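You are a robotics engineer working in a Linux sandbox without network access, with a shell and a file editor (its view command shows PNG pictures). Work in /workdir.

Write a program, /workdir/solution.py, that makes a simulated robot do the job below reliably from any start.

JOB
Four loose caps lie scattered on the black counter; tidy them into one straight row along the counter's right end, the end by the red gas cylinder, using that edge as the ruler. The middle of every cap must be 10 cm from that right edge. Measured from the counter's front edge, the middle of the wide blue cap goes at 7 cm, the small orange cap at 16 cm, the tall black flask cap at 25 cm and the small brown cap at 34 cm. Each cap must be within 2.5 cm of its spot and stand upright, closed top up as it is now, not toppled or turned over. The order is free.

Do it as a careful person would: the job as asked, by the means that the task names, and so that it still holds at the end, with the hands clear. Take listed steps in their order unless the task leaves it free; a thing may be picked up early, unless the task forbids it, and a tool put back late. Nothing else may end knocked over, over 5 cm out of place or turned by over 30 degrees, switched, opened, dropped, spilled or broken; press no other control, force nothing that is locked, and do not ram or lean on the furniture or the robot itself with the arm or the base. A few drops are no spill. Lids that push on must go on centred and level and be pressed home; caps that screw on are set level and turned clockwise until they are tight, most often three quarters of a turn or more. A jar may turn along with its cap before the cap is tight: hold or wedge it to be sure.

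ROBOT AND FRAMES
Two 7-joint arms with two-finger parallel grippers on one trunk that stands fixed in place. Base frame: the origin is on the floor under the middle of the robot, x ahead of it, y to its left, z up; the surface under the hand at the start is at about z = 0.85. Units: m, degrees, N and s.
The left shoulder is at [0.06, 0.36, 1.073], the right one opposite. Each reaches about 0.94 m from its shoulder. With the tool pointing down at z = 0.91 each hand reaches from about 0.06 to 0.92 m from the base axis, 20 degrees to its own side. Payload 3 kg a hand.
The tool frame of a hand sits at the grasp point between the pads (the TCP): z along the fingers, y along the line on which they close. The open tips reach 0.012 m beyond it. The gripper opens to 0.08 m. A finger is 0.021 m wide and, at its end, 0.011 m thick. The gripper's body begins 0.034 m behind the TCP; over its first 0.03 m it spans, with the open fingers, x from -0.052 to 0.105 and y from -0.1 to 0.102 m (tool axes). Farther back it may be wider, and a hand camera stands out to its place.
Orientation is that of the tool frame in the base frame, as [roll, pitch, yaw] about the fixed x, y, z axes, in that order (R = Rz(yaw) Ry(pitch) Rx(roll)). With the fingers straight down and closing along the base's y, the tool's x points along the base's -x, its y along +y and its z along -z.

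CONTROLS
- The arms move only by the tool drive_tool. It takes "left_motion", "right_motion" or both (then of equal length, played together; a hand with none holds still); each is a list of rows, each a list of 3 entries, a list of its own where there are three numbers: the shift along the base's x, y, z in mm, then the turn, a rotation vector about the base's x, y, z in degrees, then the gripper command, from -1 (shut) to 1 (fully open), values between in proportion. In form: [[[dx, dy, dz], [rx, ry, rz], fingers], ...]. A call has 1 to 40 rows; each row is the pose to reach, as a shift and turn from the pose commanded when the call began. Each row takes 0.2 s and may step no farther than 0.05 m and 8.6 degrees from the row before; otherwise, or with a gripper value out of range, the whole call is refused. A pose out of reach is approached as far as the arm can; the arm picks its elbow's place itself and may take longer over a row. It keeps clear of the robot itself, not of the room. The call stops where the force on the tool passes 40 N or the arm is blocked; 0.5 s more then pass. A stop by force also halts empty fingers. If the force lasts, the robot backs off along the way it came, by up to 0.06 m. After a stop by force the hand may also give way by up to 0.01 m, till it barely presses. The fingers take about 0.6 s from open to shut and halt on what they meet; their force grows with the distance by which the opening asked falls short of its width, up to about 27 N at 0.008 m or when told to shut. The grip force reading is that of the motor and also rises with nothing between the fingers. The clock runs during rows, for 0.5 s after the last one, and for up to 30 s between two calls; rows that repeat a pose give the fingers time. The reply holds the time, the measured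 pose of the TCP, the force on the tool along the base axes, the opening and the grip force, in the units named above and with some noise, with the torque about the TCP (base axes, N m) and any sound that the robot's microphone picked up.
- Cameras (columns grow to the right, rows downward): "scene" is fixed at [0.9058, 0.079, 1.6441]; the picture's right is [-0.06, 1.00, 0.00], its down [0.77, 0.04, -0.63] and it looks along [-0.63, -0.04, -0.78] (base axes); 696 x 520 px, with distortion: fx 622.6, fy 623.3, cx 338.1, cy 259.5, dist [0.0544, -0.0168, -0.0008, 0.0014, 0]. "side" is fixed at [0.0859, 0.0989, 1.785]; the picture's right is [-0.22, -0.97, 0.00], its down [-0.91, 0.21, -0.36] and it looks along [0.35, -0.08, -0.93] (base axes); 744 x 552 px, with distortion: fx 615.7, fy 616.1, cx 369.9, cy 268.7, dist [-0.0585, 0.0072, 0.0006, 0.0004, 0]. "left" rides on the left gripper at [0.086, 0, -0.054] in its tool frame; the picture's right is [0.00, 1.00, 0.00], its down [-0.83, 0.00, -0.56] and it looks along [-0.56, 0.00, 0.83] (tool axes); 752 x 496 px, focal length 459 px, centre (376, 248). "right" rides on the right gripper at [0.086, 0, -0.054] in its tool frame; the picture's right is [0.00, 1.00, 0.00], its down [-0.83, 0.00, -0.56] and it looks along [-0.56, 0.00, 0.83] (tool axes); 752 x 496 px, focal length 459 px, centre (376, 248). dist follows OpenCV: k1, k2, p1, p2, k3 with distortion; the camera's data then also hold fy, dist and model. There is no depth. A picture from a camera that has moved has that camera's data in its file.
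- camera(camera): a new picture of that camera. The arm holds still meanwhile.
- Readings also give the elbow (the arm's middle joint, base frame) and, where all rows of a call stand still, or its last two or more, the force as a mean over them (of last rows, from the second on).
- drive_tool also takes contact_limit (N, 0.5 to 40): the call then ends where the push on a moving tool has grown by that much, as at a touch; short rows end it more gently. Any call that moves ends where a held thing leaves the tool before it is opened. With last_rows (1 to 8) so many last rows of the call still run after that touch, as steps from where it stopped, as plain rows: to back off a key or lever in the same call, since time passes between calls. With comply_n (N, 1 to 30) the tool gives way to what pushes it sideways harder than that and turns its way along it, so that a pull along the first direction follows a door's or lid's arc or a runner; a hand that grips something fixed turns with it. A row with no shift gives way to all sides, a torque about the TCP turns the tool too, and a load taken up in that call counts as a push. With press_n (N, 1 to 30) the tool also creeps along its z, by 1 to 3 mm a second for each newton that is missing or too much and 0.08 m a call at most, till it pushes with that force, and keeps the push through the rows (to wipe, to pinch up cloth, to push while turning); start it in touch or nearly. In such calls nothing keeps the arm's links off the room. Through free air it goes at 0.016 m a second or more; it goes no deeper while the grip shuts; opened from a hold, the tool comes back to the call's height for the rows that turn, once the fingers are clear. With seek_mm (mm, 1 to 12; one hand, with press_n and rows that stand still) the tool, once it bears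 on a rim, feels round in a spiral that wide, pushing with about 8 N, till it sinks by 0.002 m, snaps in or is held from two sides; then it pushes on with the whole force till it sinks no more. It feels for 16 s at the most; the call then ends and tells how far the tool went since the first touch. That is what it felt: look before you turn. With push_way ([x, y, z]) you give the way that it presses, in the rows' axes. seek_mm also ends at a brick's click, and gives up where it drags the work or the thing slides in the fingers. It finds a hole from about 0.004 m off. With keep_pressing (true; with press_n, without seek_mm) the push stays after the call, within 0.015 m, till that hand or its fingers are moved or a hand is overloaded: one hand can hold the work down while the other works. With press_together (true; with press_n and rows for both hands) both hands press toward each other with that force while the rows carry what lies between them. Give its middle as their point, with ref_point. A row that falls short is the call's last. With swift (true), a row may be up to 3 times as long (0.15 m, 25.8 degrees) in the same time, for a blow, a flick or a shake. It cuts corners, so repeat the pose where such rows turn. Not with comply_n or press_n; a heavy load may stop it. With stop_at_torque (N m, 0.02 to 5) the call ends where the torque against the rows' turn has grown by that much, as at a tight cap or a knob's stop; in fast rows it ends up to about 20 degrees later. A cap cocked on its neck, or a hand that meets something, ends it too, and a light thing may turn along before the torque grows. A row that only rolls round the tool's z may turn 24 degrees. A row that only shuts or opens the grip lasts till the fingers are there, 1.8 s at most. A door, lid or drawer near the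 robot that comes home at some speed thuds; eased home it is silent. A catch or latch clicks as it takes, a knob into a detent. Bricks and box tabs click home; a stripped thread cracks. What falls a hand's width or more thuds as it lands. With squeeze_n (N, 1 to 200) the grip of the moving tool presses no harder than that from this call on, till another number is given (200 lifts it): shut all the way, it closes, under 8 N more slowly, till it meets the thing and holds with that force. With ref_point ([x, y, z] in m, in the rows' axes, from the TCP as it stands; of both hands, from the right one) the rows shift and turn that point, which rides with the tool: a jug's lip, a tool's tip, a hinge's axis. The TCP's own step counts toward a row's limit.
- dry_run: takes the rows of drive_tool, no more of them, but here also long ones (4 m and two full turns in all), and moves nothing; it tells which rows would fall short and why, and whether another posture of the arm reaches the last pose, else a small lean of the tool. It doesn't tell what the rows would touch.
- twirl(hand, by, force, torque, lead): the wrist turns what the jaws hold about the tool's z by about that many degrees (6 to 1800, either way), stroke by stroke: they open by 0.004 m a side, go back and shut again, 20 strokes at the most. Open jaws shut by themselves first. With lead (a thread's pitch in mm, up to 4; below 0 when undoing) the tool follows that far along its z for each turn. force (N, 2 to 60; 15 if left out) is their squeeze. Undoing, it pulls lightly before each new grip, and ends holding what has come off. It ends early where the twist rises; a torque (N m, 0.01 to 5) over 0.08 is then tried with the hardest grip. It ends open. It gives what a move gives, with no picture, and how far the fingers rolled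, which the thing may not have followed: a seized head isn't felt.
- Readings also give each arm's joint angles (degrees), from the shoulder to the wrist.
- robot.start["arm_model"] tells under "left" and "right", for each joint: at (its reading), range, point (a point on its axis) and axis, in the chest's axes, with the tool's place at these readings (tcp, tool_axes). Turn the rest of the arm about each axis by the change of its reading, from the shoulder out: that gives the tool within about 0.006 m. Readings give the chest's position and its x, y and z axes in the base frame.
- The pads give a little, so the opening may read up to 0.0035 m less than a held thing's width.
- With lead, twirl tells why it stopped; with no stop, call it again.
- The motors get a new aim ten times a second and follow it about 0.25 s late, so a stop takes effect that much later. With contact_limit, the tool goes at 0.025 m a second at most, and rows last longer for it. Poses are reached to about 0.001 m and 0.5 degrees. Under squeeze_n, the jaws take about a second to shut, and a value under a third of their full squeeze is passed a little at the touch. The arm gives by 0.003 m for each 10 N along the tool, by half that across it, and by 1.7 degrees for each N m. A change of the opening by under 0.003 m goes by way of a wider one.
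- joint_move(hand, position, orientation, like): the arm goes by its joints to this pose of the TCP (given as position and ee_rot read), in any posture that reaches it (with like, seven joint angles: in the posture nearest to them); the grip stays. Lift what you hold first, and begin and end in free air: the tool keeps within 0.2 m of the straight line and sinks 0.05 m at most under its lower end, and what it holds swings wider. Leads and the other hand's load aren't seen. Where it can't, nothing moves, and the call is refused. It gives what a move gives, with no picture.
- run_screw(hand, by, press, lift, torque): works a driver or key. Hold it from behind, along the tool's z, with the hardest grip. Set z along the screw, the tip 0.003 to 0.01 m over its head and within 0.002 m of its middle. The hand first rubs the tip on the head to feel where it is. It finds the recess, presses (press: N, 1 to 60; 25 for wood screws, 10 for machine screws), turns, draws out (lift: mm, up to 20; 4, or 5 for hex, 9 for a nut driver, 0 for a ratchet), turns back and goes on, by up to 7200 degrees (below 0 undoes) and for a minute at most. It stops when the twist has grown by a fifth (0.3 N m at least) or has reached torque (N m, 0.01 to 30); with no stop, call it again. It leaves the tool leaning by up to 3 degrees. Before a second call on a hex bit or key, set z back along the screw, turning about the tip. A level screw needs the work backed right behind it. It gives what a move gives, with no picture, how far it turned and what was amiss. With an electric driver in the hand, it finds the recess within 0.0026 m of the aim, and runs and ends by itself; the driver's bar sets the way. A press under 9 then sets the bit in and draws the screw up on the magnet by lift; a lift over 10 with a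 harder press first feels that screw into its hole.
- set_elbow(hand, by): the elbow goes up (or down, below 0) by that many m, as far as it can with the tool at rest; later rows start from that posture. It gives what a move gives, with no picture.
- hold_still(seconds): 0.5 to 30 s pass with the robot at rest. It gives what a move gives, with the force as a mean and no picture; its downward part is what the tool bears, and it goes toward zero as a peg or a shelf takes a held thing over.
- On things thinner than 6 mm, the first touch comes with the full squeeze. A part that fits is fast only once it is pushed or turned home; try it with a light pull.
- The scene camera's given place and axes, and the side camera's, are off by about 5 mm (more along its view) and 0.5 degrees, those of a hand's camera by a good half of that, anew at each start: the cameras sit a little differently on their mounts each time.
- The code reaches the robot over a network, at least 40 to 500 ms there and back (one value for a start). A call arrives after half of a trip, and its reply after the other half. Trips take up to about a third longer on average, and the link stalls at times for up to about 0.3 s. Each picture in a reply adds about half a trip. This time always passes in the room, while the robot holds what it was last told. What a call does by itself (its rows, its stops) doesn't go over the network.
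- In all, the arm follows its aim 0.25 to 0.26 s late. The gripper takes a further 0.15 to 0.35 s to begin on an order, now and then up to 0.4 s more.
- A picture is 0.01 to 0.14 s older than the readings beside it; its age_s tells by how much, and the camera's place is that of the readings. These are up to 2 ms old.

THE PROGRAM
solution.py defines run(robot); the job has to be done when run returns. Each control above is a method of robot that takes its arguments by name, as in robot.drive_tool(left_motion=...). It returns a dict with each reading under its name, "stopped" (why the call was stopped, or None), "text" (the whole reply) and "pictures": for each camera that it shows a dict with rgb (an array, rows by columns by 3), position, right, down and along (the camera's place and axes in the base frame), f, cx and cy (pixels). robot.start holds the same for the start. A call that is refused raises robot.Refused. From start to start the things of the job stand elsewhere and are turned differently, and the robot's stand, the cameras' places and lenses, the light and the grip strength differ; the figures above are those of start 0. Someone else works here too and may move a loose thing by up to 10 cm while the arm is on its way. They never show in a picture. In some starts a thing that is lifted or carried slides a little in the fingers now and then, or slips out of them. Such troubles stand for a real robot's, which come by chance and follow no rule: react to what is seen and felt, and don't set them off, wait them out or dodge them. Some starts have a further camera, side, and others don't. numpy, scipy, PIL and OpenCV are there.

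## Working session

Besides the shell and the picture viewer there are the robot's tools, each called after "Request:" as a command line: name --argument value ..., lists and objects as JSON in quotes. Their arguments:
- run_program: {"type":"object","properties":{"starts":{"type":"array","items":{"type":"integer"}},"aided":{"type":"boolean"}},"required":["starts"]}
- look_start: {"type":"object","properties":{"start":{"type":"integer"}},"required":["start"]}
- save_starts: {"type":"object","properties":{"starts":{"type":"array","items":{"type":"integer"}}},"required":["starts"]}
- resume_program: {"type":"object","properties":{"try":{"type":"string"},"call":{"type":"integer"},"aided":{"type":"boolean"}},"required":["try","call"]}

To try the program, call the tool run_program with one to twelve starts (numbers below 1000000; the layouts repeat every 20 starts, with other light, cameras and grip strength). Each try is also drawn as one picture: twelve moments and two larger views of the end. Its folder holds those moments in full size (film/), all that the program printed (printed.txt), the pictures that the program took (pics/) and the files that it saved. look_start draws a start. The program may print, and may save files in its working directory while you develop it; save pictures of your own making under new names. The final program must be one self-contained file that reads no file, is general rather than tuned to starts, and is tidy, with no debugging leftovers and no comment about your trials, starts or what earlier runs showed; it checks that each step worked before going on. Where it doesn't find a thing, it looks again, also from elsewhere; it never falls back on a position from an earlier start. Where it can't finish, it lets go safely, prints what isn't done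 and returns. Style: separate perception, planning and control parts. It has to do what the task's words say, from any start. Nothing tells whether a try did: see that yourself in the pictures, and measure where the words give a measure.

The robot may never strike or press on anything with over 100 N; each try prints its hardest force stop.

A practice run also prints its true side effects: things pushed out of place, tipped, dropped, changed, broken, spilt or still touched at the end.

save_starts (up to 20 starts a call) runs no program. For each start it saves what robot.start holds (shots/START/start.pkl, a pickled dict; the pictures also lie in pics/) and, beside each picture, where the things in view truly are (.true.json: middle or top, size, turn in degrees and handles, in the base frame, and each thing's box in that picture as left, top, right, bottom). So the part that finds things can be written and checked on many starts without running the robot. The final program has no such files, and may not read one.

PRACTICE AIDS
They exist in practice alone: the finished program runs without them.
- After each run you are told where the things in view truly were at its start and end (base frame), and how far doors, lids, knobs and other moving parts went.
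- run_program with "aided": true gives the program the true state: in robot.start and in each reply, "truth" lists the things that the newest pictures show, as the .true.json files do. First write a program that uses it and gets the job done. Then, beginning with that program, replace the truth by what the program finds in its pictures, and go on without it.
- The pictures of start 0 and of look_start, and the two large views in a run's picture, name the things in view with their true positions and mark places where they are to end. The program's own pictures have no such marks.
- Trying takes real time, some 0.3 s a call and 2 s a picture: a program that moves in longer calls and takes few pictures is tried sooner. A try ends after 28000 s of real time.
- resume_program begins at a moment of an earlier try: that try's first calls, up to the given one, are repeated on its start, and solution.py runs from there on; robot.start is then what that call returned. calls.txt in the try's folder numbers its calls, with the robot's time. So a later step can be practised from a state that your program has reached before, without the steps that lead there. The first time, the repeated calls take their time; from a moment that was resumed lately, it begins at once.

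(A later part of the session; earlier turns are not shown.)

```bash
cd /workdir && sed -n 420,840p dev/main.py
```

```text
    def tone(radii):
        points = ends[int(facing > 0)] + radii[:, None, None] * (body[0] - ends[0]) / cap.radius
        return np.log(sample(view.rgb, view.project(points)).max(-1) + 10)

    rim, middle = tone(np.linspace(0.875, 0.975, 5) * cap.radius), tone(np.linspace(0.3, 0.85, 16) * cap.profile[-1][1])
    if stance.lean == LYING:
        hollow = np.ptp(np.percentile(middle, [10, 90])) > 0.37
    else:
        hollow = np.median(rim.max(0) - np.median(middle, 0)) > 0.26
    return stance.turned_over() if hollow == (facing > 0) else stance


def sight_caps(view, counter, stove, maybe_fallen=()):
    """Everything in one picture that has the shape and colour of a cap, by cap."""
    grey = view.counter_grey(counter)
    sightings = {cap: [] for cap in CAPS}
    searches = [(UPRIGHT, alike) for alike in ([BLUE], [BLACK], [ORANGE, BROWN])]
    searches += [(lean, [cap]) for cap in maybe_fallen for lean in (LYING, UPSIDE_DOWN)]
    for lean, alike in searches:
        for stance in likely_stances(view, alike[0], lean, counter, stove):
            sighting = fit_cap(view, alike[0], stance)
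            if sighting and sighting.match > 0.5:
                cap = cap_by_colour(sighting, alike[0], grey)
                if cap in alike:
                    sightings[cap].append(replace(sighting, stance=with_open_end_found(view, cap, sighting.stance)))
    return sightings


def agreeing(sightings, expected=None):
    """The best supported group of one cap's sightings; empty if none is convincing.

    A faint sighting counts only if another view, or the expected place, agrees with it.
    """
    best, best_evidence = [], 0.26
    for seed in sightings:
        near = sorted((s for s in sightings if s.stance.is_like(seed.stance, 0.015)), key=lambda s: s.match)
        group = list({id(s.view): s for s in near}.values())
        evidence = sum(s.match - 0.42 for s in group)
        if expected and distance(seed.stance.xy, expected.xy) < 0.015:
            evidence += 0.15
        if evidence > best_evidence:
            best, best_evidence = group, evidence
    return best


def sighted_together(seen, expected):
    """From the sightings in several pictures, the convincing group for each cap that has one."""
    groups = {cap: agreeing([s for sightings in seen for s in sightings[cap]], expected.get(cap)) for cap in CAPS}
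    return {cap: group for cap, group in groups.items() if group}


def merged_stances(groups):
    def merged(group):
        weights = [s.match ** 4 / (s.view.position[2] - COUNTER_Z) ** 2 for s in group]
        return replace(group[np.argmax(weights)].stance, xy=np.average([s.stance.xy for s in group], 0, weights))

    return {cap: merged(group) for cap, group in groups.items()}


def calibrate_mount(groups):
    """The camera's offset on its mount that makes the views agree about where the caps are."""
    groups = {cap: group for cap, group in groups.items() if len(group) > 1}
    marks = [(k, s.view, COUNTER_Z + 0.7 * cap.height, s.stance.xy)
             for k, (cap, group) in enumerate(groups.items()) for s in group]
    pixels = [view.project(at_height(xy, z)) for _, view, z, xy in marks]

    def residuals(x):
        mount, places = x[:6], x[6:].reshape(-1, 2)
        errors = [mount[:3] / 0.003, mount[3:] / np.radians(0.3)]
        for (k, view, z, _), px in zip(marks, pixels):
            view.set_mount(mount)
            errors.append((view.project(at_height(places[k], z)) - px) / 0.5)
        return np.concatenate(errors)

    start = np.concatenate([np.zeros(6)] + [stance.xy for stance in merged_stances(groups).values()])
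    return least_squares(residuals, start, loss="soft_l1", x_scale=1e-3).x[:6]


# ======================================================================================
# Planning
# ======================================================================================

LEVEL_TILTS = [(tilt, tilt) for tilt in (0, -12, -25, 16, 32)]  # when taking and when setting down
TIPPING_TILTS = [pair[::way] for pair in ((-40, 50), (-32, 58), (-32, 50)) for way in (1, -1)]
LEAST_CLEARANCE = 0.003
EASY_CLEARANCE = 0.025
CARRY_MARGIN = 0.012


@dataclass
class Obstacle:
    """An upright block or cylinder that stands on the counter."""
    frame: Frame
    top: float
    half_size: tuple = (0, 0)
    radius: float = 0.0

    def gap(self, xy):
        beyond = np.maximum(np.abs(self.frame.to_local(xy)) - self.half_size, 0)
        return np.hypot(beyond[..., 0], beyond[..., 1]) - self.radius


@dataclass
class Move:
    """One cap taken from the first pose to the last, by way of the others and raised by lift."""
    cap: Cap
    poses: np.ndarray
    lift: float
    cost: float

    @property
    def place(self):
        return self.poses[-1, :2]

    @property
    def tips(self):
        return self.poses[0, 4] != self.poses[-1, 4]


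@dataclass
class Scene:
    counter: Frame
    stove: Frame
    fixtures: list
    stances: dict = field(default_factory=dict)  # as last seen
    lost: frozenset = frozenset()                # the caps that the latest search didn't find

    def goal(self, cap):
        return self.counter.to_base([cap.from_front, FROM_RIGHT])

    def in_place(self, cap, tolerance=ACCEPTED_ERROR):
        return (cap not in self.lost and self.stances[cap].lean == UPRIGHT
                and distance(self.stances[cap].xy, self.goal(cap)) < tolerance)

    def to_move(self):
        return [cap for cap in CAPS if cap not in self.lost and not self.in_place(cap)]

    def with_cap_at(self, cap, xy):
        return replace(self, stances={**self.stances, cap: Stance(xy)})

    def obstacles_for(self, cap):
        return self.fixtures + [cap_obstacle(*item) for item in self.stances.items() if item[0] is not cap]


def cap_obstacle(cap, stance):
    frame = Frame(stance.xy, stance.heading)
    if stance.lean == LYING:
        return Obstacle(frame, COUNTER_Z + 2 * cap.radius, half_size=(cap.height / 2, cap.radius))
    return Obstacle(frame, COUNTER_Z + cap.height, radius=cap.radius)


def stove_obstacles(stove):
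    def part(local, height, **shape):
        return Obstacle(Frame(stove.to_base(local), stove.yaw), COUNTER_Z + height, **shape)

    parts = [part(STOVE_SIZE / 2, STOVE_HEIGHT + 0.002, half_size=STOVE_SIZE / 2 + 0.003)]
    for across in STOVE_BURNERS:
        parts.append(part([0.173, across], 0.125, radius=0.1))
        parts.append(part([-0.012, across + 0.012], 0.08, half_size=(0.014, 0.024)))
    return parts


def shoulder_obstacles():
    return [Obstacle(Frame(SHOULDER[:2] * [1, side], 0), SHOULDER[2] + 0.2, radius=0.07) for side in (1, -1)]


def hose_obstacles(points):
    return [Obstacle(Frame(np.array([x, y]), 0), z + 0.003, radius=0.015) for x, y, z in points]


def opening_for(cap):
    return min(MAX_OPENING, 2 * cap.radius + 0.018)


def grip_height(cap, tilt):
    """How high to hold a standing cap, with the finger tips off the counter and the palm off the cap."""
    cos, sin = direction(abs(tilt))
    return max(cap.grip_height, 0.012 * cos + 0.0105 * sin + 0.003, cap.height - (0.031 - cap.radius * sin) / cos)


def carry_lift(cap):
    """Low enough for a cap that slips out to land as it stood, and clear of the finger tips."""
    return max(0.025, cap.height - cap.grip_height + 0.018)


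@functools.cache
def hand_points(opening):
    """Points on the outside of the fingers, the gripper, its camera and the wrist (tool frame)."""
    def rectangle(x0, x1, y0, y1, z):
        grid = mesh(*(np.linspace(a, b, int(np.ceil(abs(b - a) / 0.011)) + 1) for a, b in ((x0, x1), (y0, y1))))
        return at_height(np.vstack([grid[0], grid[-1], grid[1:-1, 0], grid[1:-1, -1]]), z)

    parts = [rectangle(0.08, 0.095, -0.015, 0.015, -0.047), rectangle(0.069, 0.106, -0.015, 0.015, -0.064),
             rectangle(0.03, 0.07, -0.005, 0.005, -0.075),
             at_height(0.09 * circle(20), -0.11), at_height(0.145 * circle(24), -0.2)]
    for half_width, z in ((0.022, -0.034), (0.029, -0.048), (0.032, -0.066), (0.032, -0.085)):
        parts.append(rectangle(-half_width, half_width, -0.103, 0.103, z))
    for z in (-0.042, -0.063, -0.085):
        parts.append(rectangle(-0.053, -0.03, -0.024, 0.024, z))
    for side, (thickness, z) in itertools.product((-1, 1), ((0.012, 0.012), (0.015, -0.008), (0.028, -0.028))):
        parts.append(rectangle(-0.011, 0.011, side * opening / 2, side * (opening / 2 + thickness), z))
    return np.vstack(parts)


def carried(points, poses):
    """Points of the tool frame in the base frame, for each pose."""
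    return poses[:, None, :3] + points @ attitude(poses).transpose(0, 2, 1)


def hand_at(poses, opening):
    return carried(hand_points(opening), poses)


def nearby(obstacles, poses):
    reach = 0.27 if poses[:, 4].any() else 0.15
    return [obstacle for obstacle in obstacles if obstacle.gap(poses[:, :2]).min() < reach]


def clearance(points, obstacles):
    """For each set of points (n, m, 3), its least distance from the obstacles."""
    least = np.full(len(points), np.inf)
    for obstacle in obstacles:
        aside = np.maximum(obstacle.gap(points[..., :2]), 0)
        least = np.minimum(least, np.hypot(aside, np.maximum(points[..., 2] - obstacle.top, 0)).min(1))
    return least


def room_around(cap, xy, obstacles):
    return np.min([obstacle.gap(xy) for obstacle in obstacles], 0) - cap.radius


def tightness(gap):
    return (np.maximum(EASY_CLEARANCE - gap, 0) / 0.01) ** 2


def bearing(xy):
    return np.degrees(np.arctan2(xy[..., 1] - SHOULDER[1], xy[..., 0] - SHOULDER[0]))


def overreach(poses):
    """How much too far from the shoulder these poses would put the wrist."""
    wrist = poses[..., :3] - WRIST_LENGTH * attitude(poses)[..., 2]
    return distance(wrist, SHOULDER) - WRIST_REACH


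def within_reach(target):
    """The pose, drawn toward the shoulder at the same height till the arm reaches it."""
    target = target.copy()
    while overreach(target) > 0:
        target[:2] -= 0.005 * direction(bearing(target))
    target[3] = np.clip(target[3], *(bearing(target) + np.array(WRIST_TURN)))
    return target


def interpolate(poses, step, turn):
    """Evenly spread poses along the corners given, at most step m and turn degrees apart."""
    path = [poses[0]]
    for a, b in zip(poses, poses[1:]):
        count = int(max(distance(a[:3], b[:3]) / step, distance(a[3:], b[3:]) / turn)) + 1
        path.extend(np.linspace(a, b, count + 1)[1:])


def poses_round(xy, height, tilt):
    return np.array([pose(xy, COUNTER_Z + height, yaw, tilt) for yaw in range(-120, 300, 10)])


def grip_costs(cap, poses, obstacles):
    """How awkward each pose is for the open hand; infinite where it doesn't fit or reach."""
    turn = poses[:, 3] - bearing(poses)
    usable = (turn > WRIST_TURN[0]) & (turn < WRIST_TURN[1]) & (overreach(poses) < 0)
    gap = np.zeros(len(poses))
    if usable.any():
        points = hand_at(poses[usable], opening_for(cap))
        gap[usable] = clearance(points, nearby(obstacles, poses)) * (points[0, :, 2].min() > COUNTER_Z + 0.0025)
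    return np.where(gap > LEAST_CLEARANCE, tightness(gap) + np.abs(turn) / 600, np.inf)


def taking_poses(cap, stance, first, last):
    """Poses to take the cap with the first tilt, and the height at which it rests again at the last."""
    if stance.lean == LYING:
        below, beside = cap.radius, cap.height / 2 if first == last else grip_height(cap, 90 - abs(first))
        takes = np.array([pose(stance.xy + (beside - cap.height / 2) * direction(toward), COUNTER_Z + below,
                               toward + 180 * (first < 0), first)
                          for toward in stance.heading % 360 + 180 * np.arange(-4, 3)])
    else:
        below, beside = grip_height(cap, first), cap.radius
        takes = poses_round(stance.xy, below, first)
    return takes, direction(abs(last - first)) @ [below, beside]


def stance_after(stance, take, put):
    """How the cap will rest; it turns with the hand."""
    top = attitude(put) @ attitude(take).T @ tipping([stance.heading, stance.lean])[:, 2]
    lean = UPRIGHT if top[2] > 0.7 else UPSIDE_DOWN if top[2] < -0.7 else LYING
    return Stance(put[:2], lean, np.degrees(np.arctan2(top[1], top[0])))


def righting_cost(cap, stance, obstacles):
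    """A rough cost of the quarter turns that the cap needs. The end that the hand leans over comes up."""
    if stance.lean == UPRIGHT:
        return 0
    takes = [taking_poses(cap, stance, *tilts)[0] for tilts in ((-32, 50), (50, -32))]
    if stance.lean == LYING:
        takes = [poses[attitude(poses)[:, :2, 2] @ direction(stance.heading) < 0] for poses in takes]
    return stance.lean / 15 + min(20, *(grip_costs(cap, poses, obstacles).min() for poses in takes))


def grip_pairs(cap, stance, end, obstacles, count):
    """The best clearly different pairs of poses to carry a cap, or to bring a fallen one nearer upright."""
    pairs = []
    for first, last in LEVEL_TILTS if stance.lean == UPRIGHT else LEVEL_TILTS[:1] + TIPPING_TILTS:
        takes, height = taking_poses(cap, stance, first, last)
        take_cost = grip_costs(cap, takes, obstacles)
        if not np.isfinite(take_cost).any():
            continue
        puts = poses_round(end, height, last)
        cost = take_cost[:, None] + grip_costs(cap, puts, obstacles) + np.abs(takes[:, None, 3] - puts[:, 3]) / 150
        cost += (first / 20) ** 2 if first == last else (90 - abs(last - first)) / 8
        while np.isfinite(cost).any():
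            i, j = np.unravel_index(np.argmin(cost), cost.shape)
            pairs.append((cost[i, j], takes[i], puts[j]))
            cost[np.ix_(np.abs(takes[:, 3] - takes[i, 3]) < 45, np.abs(puts[:, 3] - puts[j, 3]) < 45)] = np.inf
    if stance.lean != UPRIGHT:
        now = righting_cost(cap, stance, obstacles)
        later = [righting_cost(cap, stance_after(stance, take, put), obstacles) for _, take, put in pairs]
        pairs = [(cost + left, take, put) for (cost, take, put), left in zip(pairs, later) if left < now - 2]
    return sorted(pairs, key=lambda pair: pair[0])[:count]


def routes(scene, cap, start, end, obstacles, count=5):
    """Short ways (cost, bend) for the cap that keep it over bare counter."""
    bends = scene.counter.to_base(mesh(np.arange(0.06, 0.42, 0.025), np.arange(0.06, 0.55, 0.025))).reshape(-1, 2)
    bends = np.vstack([(start + end) / 2, bends])
    share = np.linspace(0, 1, 16)[:, None, None]
    tracks = np.concatenate([start + share * (bends - start), bends + share * (end - bends)])
    room = room_around(cap, tracks, obstacles)
    passes_over = (room < np.minimum(0.004, min(room[0, 0], room[-1, 0]) - 0.001)).any(0)
    cost = 6 * (distance(bends, start) + distance(bends, end)) + tightness(room).mean(0) + 8 * passes_over
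    chosen = []
    for index in np.argsort(cost):
        if all(distance(bends[index], bend) > 0.045 for _, bend in chosen):
            chosen.append((cost[index], bends[index]))
            if len(chosen) == count:
                break
    return chosen


def lift_needed(cap, stance, poses, obstacles):
    """How high the cap must be raised for it and the hand to pass everything on this way."""
    path = interpolate(poses, 0.012, 7)
    held = (rings(cap, stance, 16)[[0, -2]].reshape(-1, 3) - poses[0, :3]) @ attitude(poses[0])
    points = np.concatenate([hand_at(path, 2 * cap.radius), carried(held, path)], 1)
    obstacles = nearby(obstacles, path)
    margin = CARRY_MARGIN
    for end in (0, -1):  # the margin may be no wider than the room at either end
        room = clearance(points[[end]], obstacles)[0]
        margin = np.minimum(margin, 0.7 * room + 0.2 * distance(path[:, :2], path[end, :2]))
    lift = carry_lift(cap)
    for obstacle in obstacles:
        close = np.maximum(obstacle.gap(points[..., :2]), 0) < margin[:, None]
        if close.any():
            lift = max(lift, obstacle.top + CARRY_MARGIN - points[close, 2].min())
    return lift


def moves_to(scene, cap, end, count=3):
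    """Ways to bring the cap to end, best first; none if it or that place is hemmed in."""
    stance, obstacles = scene.stances[cap], scene.obstacles_for(cap)
    if room_around(cap, end, obstacles) < 0.006:
        return []
    ways = routes(scene, cap, stance.xy, end, obstacles)
    moves = []
    for grip_cost, take, put in grip_pairs(cap, stance, end, obstacles, count):
        best = Move(cap, None, 0, np.inf)
        for way_cost, bend in ways:
            if grip_cost + way_cost >= best.cost:
                break
            share = distance(stance.xy, bend) / (distance(stance.xy, bend) + distance(bend, end) + 1e-9)
            poses = np.array([take, np.r_[bend, (take + share * (put - take))[2:]], put])
            lift = lift_needed(cap, stance, poses, obstacles)
            cost = grip_cost + way_cost + 150 * (lift - carry_lift(cap))
            if cost < best.cost:
                best = Move(cap, poses, lift, cost)
        moves.append(best)
    return sorted(moves, key=lambda move: move.cost)


def spare_places(scene, cap, count=3):
    """Roomy places, off the row and near the cap, at which to set it aside."""
    places = scene.counter.to_base(mesh(np.arange(0.06, 0.4, 0.02), np.arange(0.06, 0.55, 0.02))).reshape(-1, 2)
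    row = [cap_obstacle(other, Stance(scene.goal(other))) for other in CAPS if other is not cap]
    room = room_around(cap, places, scene.obstacles_for(cap) + row)
    away = distance(places, scene.stances[cap].xy)
    merit = np.where((room > 0.012) & (away > 0.04), np.minimum(room, 0.06) - 0.08 * away, -np.inf)
    return spread_out(places, merit, count)


def tipping_places(scene, cap, count=3):
    """Places near a fallen cap, and far from the edges, with room for the slanted hand."""
    places = scene.counter.to_base(mesh(np.arange(0.08, 0.36, 0.02), np.arange(0.08, 0.5, 0.02))).reshape(-1, 2)
    room = room_around(cap, places, scene.obstacles_for(cap))
    away = distance(places, scene.stances[cap].xy)
    return spread_out(places, np.where(room > 0.02, np.minimum(room, 0.08) - 0.1 * away, -np.inf), count)


def spread_out(places, merit, count):
    chosen = []
    while len(chosen) < count and np.isfinite(merit).any():
        chosen.append(places[np.argmax(merit)])
        merit = np.where(distance(places, chosen[-1]) < 0.08, -np.inf, merit)
    return chosen


def best_move(scene, cap):
    """The best move that takes an upright cap home or a fallen one a quarter turn on, if any."""
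    places = [scene.goal(cap)] if scene.stances[cap].lean == UPRIGHT else tipping_places(scene, cap)
    moves = [move for place in places for move in moves_to(scene, cap, place)]
    return min(moves, key=lambda move: move.cost, default=None)
```

```bash
cd /workdir && sed -n 840,1211p dev/main.py
```

```text
def ranked_orders(scene):
    """(cost of finishing the row, move to begin with) for each cap that can be moved, best first."""
    stuck_cost = 30  # for each cap that no straight sequence of moves gets home

    @functools.cache
    def ranking(done):
        state = functools.reduce(lambda state, cap: state.with_cap_at(cap, scene.goal(cap)), done, scene)
        moves = filter(None, (best_move(state, cap) for cap in state.to_move()))
        options = [(move.cost + ranking(done | {move.cap})[0][0], move) for move in moves]
        return sorted(options, key=lambda option: option[0]) or [(stuck_cost * len(state.to_move()), None)]

    return ranking(frozenset())


def next_steps(scene):
    """Steps (cap, place) to take now, best first. A cap goes aside only if that clearly helps."""
    options = list(ranked_orders(scene))
    direct_cost = options[0][0]
    if direct_cost > 4 * len(scene.to_move()) + 5:
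        standing = [cap for cap in CAPS if cap not in scene.lost and scene.stances[cap].lean == UPRIGHT]
        asides = [move for cap in standing for place in spare_places(scene, cap)
                  for move in moves_to(scene, cap, place)[:1]]
        for move in asides:
            cost = 3 + move.cost + ranked_orders(scene.with_cap_at(move.cap, move.place))[0][0]
            if cost < direct_cost:
                options.append((cost, move))
    return [(move.cap, move.place) for _, move in sorted(options, key=lambda option: option[0]) if move]


def inspection_yaw(stance):
    """An easy yaw for the wrist, at which the camera sees one end of a lying cap."""
    easy = bearing(stance.xy) + np.mean(WRIST_TURN)
    return easy + (stance.heading - easy + 90) % 180 - 90 if stance.lean == LYING else easy


def viewpoints(area):
    """Hand poses that show the area behind and left of this corner from different sides."""
    stands = ((0.13, 0.25, 0.37, 0, 15), (0.22, 0.17, 0.35, 90, 10), (0.27, 0.22, 0.35, 180, 10),
              (0.07, 0.05, 0.37, 0, 18), (0.08, 0.42, 0.32, 30, 12), (0.26, 0.12, 0.30, 0, 22),
              (0.12, 0.40, 0.30, 100, 10), (0.10, 0.10, 0.28, -60, 15))
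    return [within_reach(pose(area.to_base([back, left]), COUNTER_Z + up, area.yaw + yaw, tilt))
            for back, left, up, yaw, tilt in stands]


# ======================================================================================
# Control
# ======================================================================================

class Arm:
    """The right arm. It keeps the commanded pose, since rows are given relative to that."""

    def __init__(self, robot):
        self.robot = robot
        self.reading = robot.start
        self.opening = MAX_OPENING
        self.pose = np.zeros(5)
        self._adopt_measured_pose()

    @property
    def position(self):
        return np.array(self.reading["right_position"])

    @property
    def width(self):
        return self.reading["right_grip_width"]

    def park_left_arm(self):
        shift = (LEFT_HAND_REST - self.reading["left_position"]) * 1000
        shares = self._eased(np.linalg.norm(shift) / 45)
        rows = [[(share * shift).tolist(), [0, 0, 0], 1] for share in shares]
        self.reading = self.robot.drive_tool(left_motion=rows)
        if distance(self.reading["left_position"], LEFT_HAND_REST) > 0.08:
            raise Failure("the left arm didn't get out of the way")

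    def raise_elbow(self):
        self.reading = self.robot.set_elbow(hand="right", by=0.3)

    def can_follow(self, poses):
        path = interpolate([self.pose, *poses], 0.3, 60)[1:]
        return "fall short" not in self.robot.dry_run(right_motion=self._rows(path))["text"]

    def move(self, target, speed=0.2):
        """Go straight to the pose, starting and ending softly. False if stopped or short of it."""
        steps = max(distance(target[:3], self.pose[:3]) / (0.2 * speed), distance(target[3:], self.pose[3:]) / 7.5)
        path = self.pose + self._eased(steps)[:, None] * (target - self.pose)
        path = np.vstack([path, target])
        for part in np.array_split(path, np.ceil(len(path) / 22)):
            if not self._drive(part):
                return False
        if distance(self.position, target[:3]) > 0.01:
            self._adopt_measured_pose()
            return False
        return True

    def move_to_height(self, z, speed=0.1):
        return self.move(np.r_[self.pose[:2], z, self.pose[3:]], speed)

    def lower_to(self, z, force, slow_for):
        """Sink to z, slowest at the end, unless something is touched. Gives the height left to go."""
        for _ in range(2):  # a touch on the way counts only if it is felt twice
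            top, slow_from = self.pose[2], min(self.pose[2], z + slow_for)
            if top < z + 0.0025:
                break
            heights = np.r_[np.linspace(top, slow_from, int((top - slow_from) / 0.005) + 2)[1:],
                            np.linspace(slow_from, z, int((slow_from - z) / 0.0015) + 2)[1:]]
            for part in np.array_split(heights, np.ceil(len(heights) / 40)):
                if not self._drive([np.r_[self.pose[:2], z_row, self.pose[3:]] for z_row in part], contact_limit=force):
                    break
        return self.pose[2] - z

    def settle_at(self, target):
        """Take out what is left of the sideways error after a move."""
        self.wait()
        error = target[:2] - self.position[:2]
        if 0.0008 < np.linalg.norm(error) < 0.006:
            self._drive([np.r_[self.pose[:2] + error, self.pose[2:]]] * 2)

    def set_opening(self, opening):
        self.opening = opening
        self._drive([self.pose])

    def grip(self):
        """Shut on a thing, then ask for little less than its width, so that the fingers
        don't snap shut and flick it over if it slips. Gives the width."""
        self.set_opening(0)
        self.set_opening(max(self.width - SQUEEZE, 0))
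        return self.width

    @property
    def holds_something(self):
        return self.width > self.opening + SQUEEZE / 4

    def wait(self, seconds=0.5):
        self.reading = self.robot.hold_still(seconds=seconds)

    def picture(self):
        self.wait()
        return self.robot.camera(camera="right")["pictures"]["right"]

    @staticmethod
    def _eased(steps):
        count = int(steps * 1.35) + 2
        share = np.arange(1, count + 1) / count
        return share - 0.35 * np.sin(2 * np.pi * share) / (2 * np.pi)

    def _rows(self, path):
        fingers = 2 * self.opening / MAX_OPENING - 1
        path = np.asarray(path)
        turns = Rotation.from_matrix(attitude(path) @ self._commanded_attitude.T).as_rotvec(degrees=True)
        beyond_half_turn = turns[:, 2] * (path[:, 3] - self.pose[3]) < -90 ** 2
        turns[beyond_half_turn] *= 1 - 360 / np.linalg.norm(turns[beyond_half_turn], axis=1, keepdims=True)
        shifts = (path[:, :3] - self.pose[:3]) * 1000
        return [[shift.tolist(), turn.tolist(), fingers] for shift, turn in zip(shifts, turns)]

    def _drive(self, path, **options):
        self.reading = self.robot.drive_tool(right_motion=self._rows(path), **options)
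        if self.reading["stopped"]:
            self._adopt_measured_pose()
            return False
        self.pose = np.array(path[-1])
        self._commanded_attitude = attitude(self.pose)
        return True

    def _adopt_measured_pose(self):
        tool = Rotation.from_euler("xyz", self.reading["right_ee_rot"], degrees=True).as_matrix()
        yaw, tilt, _ = Rotation.from_matrix(tool * [-1, 1, -1]).as_euler("ZYX", degrees=True)
        middle = bearing(self.position) + np.mean(WRIST_TURN)
        self.pose = pose(self.position, self.position[2], middle + (yaw - middle + 180) % 360 - 180, tilt)
        self._commanded_attitude = tool


class Job:
    MAX_ROUNDS = 30

    def __init__(self, robot):
        self.arm = Arm(robot)
        self.mount = np.zeros(6)
        self.scene = None
        self.holding = None    # the cap in the fingers, and the hand's height at which it stands
        self.doubtful = set()  # the caps that may have fallen over
        self.failures = Counter()

    def do(self):
        self.arm.park_left_arm()
        self.survey()
        idle_rounds = 0
        for _ in range(self.MAX_ROUNDS):
            if all(map(self.scene.in_place, CAPS)):
                return
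            move = self.approach()
            if move:
                self.attempt(move)
            idle_rounds = 0 if move else idle_rounds + 1
            if idle_rounds > 3:
                raise Failure("no cap that is left can be found and gripped")
            self.locate_caps()
        raise Failure("too many attempts")

    def note_mishap(self, cap, what):
        print(f"the {cap.name} cap {what}")
        self.failures[cap] += 1
        self.doubtful.add(cap)

    # --- looking ---

    def look_from(self, target):
        """Go to the pose, by way of a height that clears everything, and take a picture."""
        arm = self.arm
        if arm.pose[2] > TRAVEL_Z - 0.002 or arm.move_to_height(TRAVEL_Z):
            arm.opening = MAX_OPENING
            if arm.move(np.r_[target[:2], max(target[2], TRAVEL_Z), target[3:]]) and target[2] < TRAVEL_Z:
                arm.move(target, 0.12)
        return View(arm.picture(), self.mount)

    def survey(self):
        """Find the counter, calibrate the camera on the caps, then map what is in the way."""
        in_front = Frame(np.array([0.3, -0.2]), 0.0)
        views, counter, stove = [], None, None
        for target in viewpoints(in_front):
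            views.append(self.look_from(target))
            if len(views) >= 5:
                counter = find_counter(views)
                stove = counter and find_stove(views, counter)
                if stove:
                    break
        else:
            raise Failure("the counter's corner or the stove wasn't found")
        groups = sighted_together([sight_caps(view, counter, stove) for view in views], {})
        self.mount = calibrate_mount(groups)
        for view in views:
            view.set_mount(self.mount)
        counter = find_counter(views) or counter
        stove = find_stove(views, counter) or stove
        surveyed = merged_stances(groups)
        self.scene = Scene(counter, stove, shoulder_obstacles() + stove_obstacles(stove), surveyed)
        self.locate_caps()
        hose = find_hose(views, counter, stove, [*surveyed.values(), *self.scene.stances.values()])
        self.scene.fixtures += hose_obstacles(hose)

    def locate_caps(self):
        """Look from one side after another till all caps are seen; inspect any that may have fallen."""
        scene, seen = self.scene, []
        for target in viewpoints(scene.counter):
            view = self.look_from(target)
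            seen.append(sight_caps(view, scene.counter, scene.stove, self.doubtful))
            found = merged_stances(sighted_together(seen, scene.stances))
            if len(found) == len(CAPS):
                break
        scene.stances, scene.lost = {**scene.stances, **found}, frozenset(CAPS) - set(found)
        self.doubtful |= scene.lost | {cap for cap, stance in found.items() if stance.lean != UPRIGHT}
        self.arm.raise_elbow()
        for cap in CAPS:
            if cap in self.doubtful and cap in found:
                self.look_closely(cap, inspection_yaw(scene.stances[cap]))

    def look_closely(self, cap, yaw):
        """Measure the cap from just above it. Gives the caps that aren't as expected; None if it is gone."""
        scene = self.scene
        view = self.look_from(within_reach(pose(scene.stances[cap].xy, COUNTER_Z + cap.height + HOVER, yaw)))
        seen = sight_caps(view, scene.counter, scene.stove, self.doubtful & {cap})
        found = merged_stances(sighted_together([seen], scene.stances))
        if cap not in found:
            return None
        if found[cap].lean == UPRIGHT:
            self.doubtful.discard(cap)
        changed = {other: stance for other, stance in found.items()
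                   if other in scene.stances and (other is cap or other not in self.doubtful)
                   and not (stance.lean == scene.stances[other].lean and stance.is_like(scene.stances[other], 0.008))}
        scene.stances = {**scene.stances, **changed, cap: found[cap]}
        return list(changed)

    # --- moving a cap ---

    def choose_move(self):
        """The best move within reach; after a failed try, another grip and then another cap."""
        steps = sorted(next_steps(self.scene), key=lambda step: self.failures[step[0]] // 3)
        for cap, place in steps:
            moves = moves_to(self.scene, cap, place, count=6)
            first = self.failures[cap] % sum(move.cost < moves[0].cost + 3 for move in moves)
            for move in moves[first:] + moves[:first]:
                above = np.r_[move.poses[0, :2], TRAVEL_Z, move.poses[0, 3:]]
                if self.arm.can_follow([above, *move.poses]):
                    return move
        return None

    def approach(self):
        """Choose a move and bring the hand over its cap, choosing anew if things turn out to have moved."""
        for _ in range(4):
            move = self.choose_move()
            if not move:
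                return None
            planned = self.scene.stances[move.cap]
            changed = self.look_closely(move.cap, move.poses[0, 3])
            if changed is None:
                self.note_mishap(move.cap, "is no longer where it was")
                return None
            if not changed:
                move.poses[0, :2] += self.scene.stances[move.cap].xy - planned.xy
                return move
        return None

    def attempt(self, move):
        """Try the move once, ending with the hand empty and clear."""
        problem = self.carry(move) if self.take(move.cap, move.poses[0]) else "wasn't gripped"
        self.let_go()
        if problem:
            self.note_mishap(move.cap, problem)

    def take(self, cap, grip):
        arm = self.arm
        arm.opening = opening_for(cap)
        if not arm.move(np.r_[grip[:2], arm.pose[2], grip[3:]], 0.1):
            return False
        arm.settle_at(grip)
        if arm.lower_to(grip[2], force=6, slow_for=0.005) > 0.004:
            return False
        self.holding = cap, grip[2]
        return -0.01 < arm.grip() - 2 * cap.radius < 0.003

    def carry(self, move):
        """Carry the gripped cap along and stand it on the counter. Gives what went wrong, if anything."""
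        arm, raised = self.arm, move.poses + [0, 0, move.lift, 0, 0]
        if not self.follow(raised):
            return "slipped or was stopped on the way"
        self.holding = move.cap, move.poses[-1, 2]
        if self.set_down() > 0.012 and not move.tips:
            self.holding = move.cap, move.poses[0, 2]
            self.follow(raised[::-1])
            return "touched down too early and was taken back"
        self.scene = self.scene.with_cap_at(move.cap, move.place)
        self.release()
        return None

    def follow(self, poses):
        width = self.arm.width
        return all(self.arm.move(target, 0.08) and self.arm.width > width - 0.003 for target in poses)

    def set_down(self):
        """Lower the held cap till it touches. Gives how much higher than expected that was."""
        return self.arm.lower_to(self.holding[1] - 0.0005, force=4, slow_for=0.012)

    def release(self):
        self.arm.set_opening(opening_for(self.holding[0]))
        self.holding = None

    def let_go(self):
        """Set down gently whatever is held, open, and rise straight up."""
        if self.holding:
            if self.arm.holds_something:
                self.set_down()
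            self.release()
        if self.arm.pose[2] < TRAVEL_Z:
            self.arm.move_to_height(TRAVEL_Z)

    def report(self):
        left = [cap for cap in CAPS if not (self.scene and self.scene.in_place(cap, ALLOWED_ERROR))]
        for cap in left:
            print(f"not done: the {cap.name} cap isn't known to stand at its place")
        if not left:
            print("done: all four caps stand in the row")


def run(robot):
    job = Job(robot)
    try:
        job.do()
    except (Failure, robot.Refused) as problem:
        print(f"stopped: {problem}")
    finally:
        job.let_go()
    job.report()
```

```bash
cd /workdir && cat dev/wrap.py dev/exp_prepare.py dev/tdata.py dev/tfall2.py dev/tr.py
```

```text
# ---- development logging ----
import time as _time
_run = run
class _Proxy:
    def __init__(s, robot):
        s._r = robot; s.start = robot.start; s.Refused = robot.Refused; s.f = open('trace.txt', 'w'); s.job = None
    def log(s, *a): print(*a, file=s.f, flush=True)
    def __getattr__(s, name):
        def call(**k):
            r = getattr(s._r, name)(**k)
            if 'right_position' in r:
                m = k.get('right_motion')
                s.log(name, len(m) if m else '', {a: b for a, b in k.items() if 'motion' not in a}, r['time_s'], r['right_position'], r['right_ee_rot'], 'w', r['right_grip_width'], 'F', r['right_force'], 'j', r['right_joint angles'], (r['stopped'] or '')[:90])
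            else: s.log(name, r['text'][:200])
            if name == 'camera' and 'truth' in r:
                s.log('  truth', [(t['centre'], t['size'][2], t['tilt']) for t in r['truth'] if t['name'] in ('lid', 'flask cup')])
            return r
        return call
def run(robot):
    p = _Proxy(robot); np.set_printoptions(precision=4, suppress=True, linewidth=250)
    def hook(cls, name, show):
        f = getattr(cls, '_orig_' + name, None) or getattr(cls, name); setattr(cls, '_orig_' + name, f)
        def g(self, *a, **k):
            t = _time.process_time(); r = f(self, *a, **k); p.log('#', name, '%.1fs' % (_time.process_time() - t), show(self, a, r)); return r
        setattr(cls, name, g)
    pl = lambda j: {c.name: (j.scene.counter.to_local(s.xy).round(4).tolist(), s.lean, round(float(s.heading))) for c, s in j.scene.stances.items()}
    hook(Job, 'survey', lambda j, a, r: (j.mount * 1e3, j.scene.counter, j.scene.stove, len(j.scene.fixtures)))
    hook(Job, 'locate_caps', lambda j, a, r: (pl(j), 'lost', [c.name for c in j.scene.lost], 'doubt', [c.name for c in j.doubtful]))
    hook(Job, 'look_closely', lambda j, a, r: (a[0].name, r and [c.name for c in r], pl(j)[a[0].name]))
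    hook(Job, 'choose_move', lambda j, a, r: (r.cap.name, r.poses.round(3).tolist(), r.lift, r.cost) if r else r)
    hook(Job, 'note_mishap', lambda j, a, r: (a[0].name, a[1]))
    hook(Arm, 'move', lambda j, a, r: (r, a[0], 'err mm', ((j.position - a[0][:3]) * 1e3).round(1)))
    hook(Arm, 'settle_at', lambda j, a, r: ((j.position - a[0][:3])[:2] * 1e3).round(1))
    global agreeing
    _ag = agreeing
    def agreeing(sightings, expected=None):
        r = _ag(sightings, expected); p.log('    sightings', [(s.stance.xy.round(3).tolist(), s.stance.lean, round(float(s.match), 2), any(s is x for x in r)) for s in sightings]); return r
    if 'PREPARE' in globals(): PREPARE(p)
    _run(p)

# ---- experiment: make a mess with the truth, then let the program run ----
def PREPARE(p):
    robot=p._r; job=Job(robot); arm=job.arm; arm.park_left_arm()
    O=np.array([t for t in robot.start['truth'] if t['name']=='right counter end'][0]['top'][:2])-[.2,.13]
    c=Frame(O,0.); st=Frame(c.to_base([.187,.28]),-2.)
    job.scene=Scene(c,st,shoulder_obstacles()+stove_obstacles(st)+hose_obstacles([(*c.to_base([.46,v]),.89) for v in np.arange(0,.28,.02)]),{k:Stance(c.to_base(v)) for k,v in {BROWN:[.2,.19],BLUE:[.09,.21],BLACK:[.07,.33],ORANGE:[.08,.44]}.items()})
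    rng=np.random.default_rng(int(robot.start['pictures']['right']['rgb'].sum()))
    def truth(cap):
        job.look_from(viewpoints(c)[0]); r=robot.camera(camera='right'); s=job.scene.stances[cap]
        T=[t for t in r['truth'] if t['name'] in('lid','flask cup') and abs(max(t['size'])-2*cap.radius)<.003]
        T=[t for t in T if all(distance(t['centre'][:2],o.xy)>.01 for k,o in job.scene.stances.items() if k is not cap)]
        if not T: return
        t=T[0]; lean=round(t['tilt']/90)*90
        h=min((t['yaw']+90,t['yaw']-90),key=lambda a:abs((a-s.heading+180)%360-180))
        job.scene.stances[cap]=Stance(np.array(t['centre'][:2]),lean,h); arm.raise_elbow()
    def do(cap,stance,place):
        moves=[m for m in moves_to(replace(job.scene,stances={**job.scene.stances,cap:stance}),cap,place,12) if m.cost<22 and (m.tips or stance.lean==0)]
        if stance.lean: rng.shuffle(moves)
        for m in moves:
            above=np.r_[m.poses[0,:2],TRAVEL_Z,m.poses[0,3:]]
            if arm.can_follow([above,*m.poses]): break
        else: return False
        real=job.scene.stances[cap]
        arm.move(np.r_[above[:4],0]); job.attempt(m); job.scene.stances[cap]=stance_after(real,m.poses[0],m.poses[-1]); truth(cap); return True
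    order=[BLUE,BROWN,BLACK,ORANGE]; k=rng.choice(KS); cap=order[k]; kind=rng.choice(KINDS)
    job.look_from(viewpoints(c)[0])
    if kind in('lying','upside'):
        for other in order[:k]: do(other,job.scene.stances[other],job.scene.goal(other))
        s=job.scene.stances[cap]
        for _ in range(30):
            place=s.xy+rng.uniform(0,1)*(job.scene.goal(cap)-s.xy)+rng.normal(0,.02,2)
            if c.to_local(place).min()>.06 and do(cap,replace(s,lean=UPSIDE_DOWN),place): break
        s=job.scene.stances[cap]
        if kind=='upside' and s.lean==LYING:
            for _ in range(20):
                if do(cap,replace(s,heading=s.heading+180),s.xy+rng.normal(0,.02,2)): break
    elif kind=='tight':
        s=job.scene.stances[cap]
        for _ in range(3000):
            place=s.xy+rng.uniform(.03,.1)*direction(rng.uniform(0,360))
            if .006<room_around(cap,place,job.scene.obstacles_for(cap))<.012 and c.to_local(place).min()>cap.radius and do(cap,s,place): break
    else:
        left={'n':3}
        if kind=='early':
            f=Job.choose_move
            def g(self):
                if left['n'] and rng.random()<.7:
                    m=f(self); s=self.scene.stances[m.cap]
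                    for _ in range(100):
                        xy=s.xy+rng.uniform(.02,.1)*direction(rng.uniform(0,360))
                        if room_around(m.cap,xy,self.scene.obstacles_for(m.cap))>.015 and c.to_local(xy).min()>.04: break
                    left['n']-=1; self.scene.stances[m.cap]=Stance(xy); print('belief shifted',m.cap.name,xy-s.xy)
                return f(self)
            Job.choose_move=g
        else:
            f=Job.attempt
            def g(self,m):
                if left['n'] and rng.random()<.7 and not m.tips:
                    for _ in range(100):
                        d=rng.uniform(.01,.06)*direction(rng.uniform(0,360)); q=m.poses[:1]+np.r_[d,0,0,0]
                        if np.isfinite(grip_costs(m.cap,q,self.scene.obstacles_for(m.cap))[0]): break
                    left['n']-=1; m.poses[0]=q[0]; print('grip shifted',m.cap.name,d@direction([q[0,3],q[0,3]+90]).T)
                return f(self,m)
            Job.attempt=g
    print('PREPARED',kind,cap.name,{k.name:(c.to_local(s.xy).round(3).tolist(),s.lean,round(float(s.heading))) for k,s in job.scene.stances.items() if k is cap})
    p.start=robot.hold_still(seconds=.5)
KINDS=['lying','lying','upside']; KS=[0,1,2,3]
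import sys,pickle,glob; sys.path.insert(0,'dev')
import numpy as np
def entries():
    """toppled-cap pictures with trustworthy labels"""
    for path in sorted(glob.glob('/workdir/runs/01[01]_start*/data.pkl')):
        run=path.split('/')[-2]
        for i,e in enumerate(pickle.load(open(path,'rb'))):
            xy,lean,h=e['stances'][e['cap']]
            t=e['truth']
            if t is None:
                if run=='011_start7' and 5<=i<=12: lean=180
                else: continue
            elif lean==90:
                c=[t['yaw']+90*k if 'yaw' in t else t['turn']+90*k for k in(-1,1)]
                h=min(c,key=lambda a:abs((a-h+180)%360-180))
            yield dict(id=f'{run}#{i}',pic=e['pic'],tag=e['tag'],cap=e['cap'],O=e['O'],xy=xy,lean=lean,heading=h,sure=t is not None,stances=e['stances'])
if __name__=='__main__':
    e=pickle.load(open('/workdir/runs/011_start2/data.pkl','rb'))[0]; print(e['truth'])
    from collections import Counter
    print(sorted(Counter((e['cap'],e['lean'],e['tag']=='close') for e in entries()).items()))
import sys,time,pickle; sys.path.insert(0,'dev')
from main import *
import tdata
from collections import defaultdict
R={r[0]:r for k in(0,1) for r in pickle.load(open(f'/tmp/fall{k}.pkl','rb'))}
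if __name__=='__main__':
  print('time',np.mean([r[2] for r in R.values()]))
  G=defaultdict(list)
  for e in tdata.entries():
    true=Stance(e['xy'],e['lean'],e['heading']); S=[(Stance(*x[:3]),x[3]) for x in R[e['id']][1]]
    good=[(m,s) for s,m in S if s.is_like(true,.012 if e['sure'] else .05)]; bad=[(m,s) for s,m in S if not s.is_like(true,.012 if e['sure'] else .05)]
    g=max(good,key=lambda x:x[0],default=(0,None)); b=max(bad,key=lambda x:x[0],default=(0,None))
    err=distance(g[1].xy,true.xy)*1e3 if g[1] and e['sure'] else np.nan; he=(g[1].heading-true.heading+90)%180-90 if g[1] and true.lean==90 else 0
    G[e['cap'],e['lean'],e['tag']=='close'].append((g[0],b[0],err,abs(he)))
    if g[0]<.68 or b[0]>g[0]-.05: print(e['id'],e['cap'],e['lean'],e['tag'],'good %.2f bad %.2f'%(g[0],b[0]),b[1] and (b[1].lean,((b[1].xy-true.xy)*1e3).round()))
  for k,v in sorted(G.items()):
    v=np.array(v); print(k,len(v),'match min %.2f med %.2f | bad max %.2f | err med %.1f max %.1f | head max %.0f'%(v[:,0].min(),np.median(v[:,0]),v[:,1].max(),np.nanmedian(v[:,2]),np.nanmax(v[:,2]),v[:,3].max()))
import sys,re,ast,numpy as np
from collections import defaultdict
G=defaultdict(list)
for f in sys.argv[1:]:
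    L=open(f).read().split('\n'); k=0; z=0; npic=0; pics=[]
    for l in L:
        if l.startswith('hold_still'): z=float(re.search(r'\[([^\]]*)\]',l).group(1).split(',')[2])
        if l.startswith('camera'): k=0; npic+=1
        if l.startswith('    sightings'):
            S=ast.literal_eval(l[14:]); name=['blue','orange','black','brown'][k%4]; k+=1
            ch=[s for s in S if s[3]]
            if ch:
                G[name,z>1.05,'chosen'].append(max(s[2] for s in ch))
                far=[s[2] for s in S if not s[3] and np.hypot(*np.subtract(s[0],ch[0][0]))>.02]; near=[s[2]-max(c[2] for c in ch) for s in S if not s[3] and s[1]!=ch[0][1] and np.hypot(*np.subtract(s[0],ch[0][0]))<=.02]
                if far: G[name,z>1.05,'far'].append(max(far))
                if near: G[name,z>1.05,'otherlean'].append(max(near))
        if l.startswith('# locate_caps'): pics.append(npic); npic=0
        if l.startswith('# look_closely') and "', []," not in l: print(f,l[:200])
    print(f,pics)
for k,v in sorted(G.items()): print(k,len(v),np.percentile(v,[0,10,50,100]).round(2))
```

```bash
cd /workdir && cat dev/data.py dev/tper.py dev/tfall.py; ls runs/013_start6 runs/013_start6/pics | head -80; cat runs/013_start6/printed.txt runs/013_start5/printed.txt
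```

```text
import pickle,numpy as np
def load(i,run='005'): return pickle.load(open(f'/workdir/runs/{run}_start{i}/log.pkl','rb'))
def truths(L):
    """per picture: name -> xy of standing caps (tracked by continuity)"""
    first=[t for e in L[:4] for t in e['truth']]
    O=np.array([t for t in first if t['name']=='right counter end'][0]['top'][:2])-[.2,.13]
    cur={'brown':O+[.2,.19],'blue':O+[.09,.21],'black':O+[.07,.33],'orange':O+[.08,.44]}
    out=[]
    for e in L:
        seen={}
        for t in e['truth']:
            if t['name']=='flask cup': n='black'
            elif t['name']=='lid':
                xy=np.array(t['centre'][:2])
                if max(t['size'])>.05: n='blue'
                else:
                    d={k:np.linalg.norm(cur[k]-xy) for k in('brown','orange')}
                    n=min(d,key=d.get)
                    if d[n]>.002 and e['tag'].split()[-1] in d: n=e['tag'].split()[-1]
            else: continue
            cur[n]=np.array(t['centre'][:2])
            if t['foot_top_z'][0]<.8515: seen[n]=cur[n]
        out.append(seen)
    return O,out
import sys,time; sys.path.insert(0,'dev')
from main import *
import data
np.set_printoptions(precision=1,suppress=True,linewidth=200)
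for i in map(int,sys.argv[1:]):
    L=data.load(i); O,T=data.truths(L)
    t=time.time()
    views=[View(e['pic'],np.zeros(6)) for e in L[:4]]
    counter=find_counter(views); stove=counter and find_stove(views,counter)
    seen=[sight_caps(v,counter) for v in views]
    groups={cap:agreeing([s for ss in seen for s in ss[cap]]) for cap in CAPS}
    mount=calibrate_mount(groups)
    for v in views: v.set_mount(mount)
    counter=find_counter(views); stove=find_stove(views,counter)
    places=[merged_stance(g) for c,g in groups.items() if g]
    hose=find_hose(views,counter,stove,places)
    print(i,'counter',(counter.origin-O)*1e3,counter.yaw,'stove',(stove.origin-O)*1e3,stove.yaw,'mount',mount*1e3,[len(g) for g in groups.values()],'%.1fs'%(time.time()-t))
    H=np.array(hose); print('  hose',len(H),((H[:,:2]-O).min(0)*1e3,(H[:,:2]-O).max(0)*1e3,H[:,2].max()) if len(H) else '')
    errs=[];miss=[]
    for e,tr in zip(L,T):
        v=View(e['pic'],mount); s=sight_caps(v,counter)
        for c in CAPS:
            g=agreeing(s[c])
            if g:
                p=merged_stance(g).xy
                if c.name in tr:
                    d=np.linalg.norm(p-tr[c.name])*1e3; errs.append(d)
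                    if d>2.5: print('  off',e['tag'],c.name,round(d,1),round(g[0].match,2))
                else: print('  extra',e['tag'],c.name,(p-O)*1e3,round(g[0].match,2))
            elif c.name in tr and v.sees(at_height(tr[c.name]+c.radius*circle(8),.86)).all(): miss.append((e['tag'],c.name,[round(x.match,2) for x in s[c]]))
    print('  n',len(errs),'mean %.2f max %.2f'%(np.mean(errs),max(errs)),'miss',miss)
import sys,time,pickle; sys.path.insert(0,'dev')
from main import *
import tdata
np.set_printoptions(precision=2,suppress=True,linewidth=200)
k=int(sys.argv[1]); out=[]
for n,e in enumerate(tdata.entries()):
    if n%2!=k: continue
    cap={c.name:c for c in CAPS}[e['cap']]; v=View(e['pic'],np.zeros(6)); t=time.time()
    s=sight_caps(v,Frame(e['O'],0.),[cap])[cap]
    out.append((e['id'],[(x.stance.xy,x.stance.lean,x.stance.heading,x.match) for x in s],time.time()-t))
pickle.dump(out,open(f'/tmp/fall{k}.pkl','wb'))
runs/013_start6:
calls.txt
film
film.png
pics
printed.txt
solution.py
trace.txt

runs/013_start6/pics:
000_left.json
000_left.png
000_right.json
000_right.png
000_scene.json
000_scene.png
000_side.json
000_side.png
005_right.json
005_right.png
026_right.json
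026_right.png
027_right.json
027_right.png
049_right.json
049_right.png
050_right.json
050_right.png
073_right.json
073_right.png
074_right.json
074_right.png
100_right.json
100_right.png
101_right.json
101_right.png
107_right.json
107_right.png
111_right.json
111_right.png
114_right.json
114_right.png
119_right.json
119_right.png
123_right.json
123_right.png
127_right.json
127_right.png
132_right.json
132_right.png
139_right.json
139_right.png
156_right.json
156_right.png
162_right.json
162_right.png
169_right.json
169_right.png
174_right.json
174_right.png
179_right.json
179_right.png
186_right.json
186_right.png
202_right.json
202_right.png
206_right.json
206_right.png
211_right.json
211_right.png
217_right.json
217_right.png
224_right.json
224_right.png
240_right.json
240_right.png
243_right.json
243_right.png
249_right.json
249_right.png
PREPARED upside orange {'orange': ([0.156, 0.169], 180, 18)}
the orange cap is no longer where it was
the brown cap is no longer where it was
the orange cap wasn't gripped
stopped: row 1 steps farther than a row can; nothing moved
not done: the blue cap isn't known to stand at its place
not done: the orange cap isn't known to stand at its place
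PREPARED lying black {'black': ([0.247, 0.096], 90, -40)}
done: all four caps stand in the row
```

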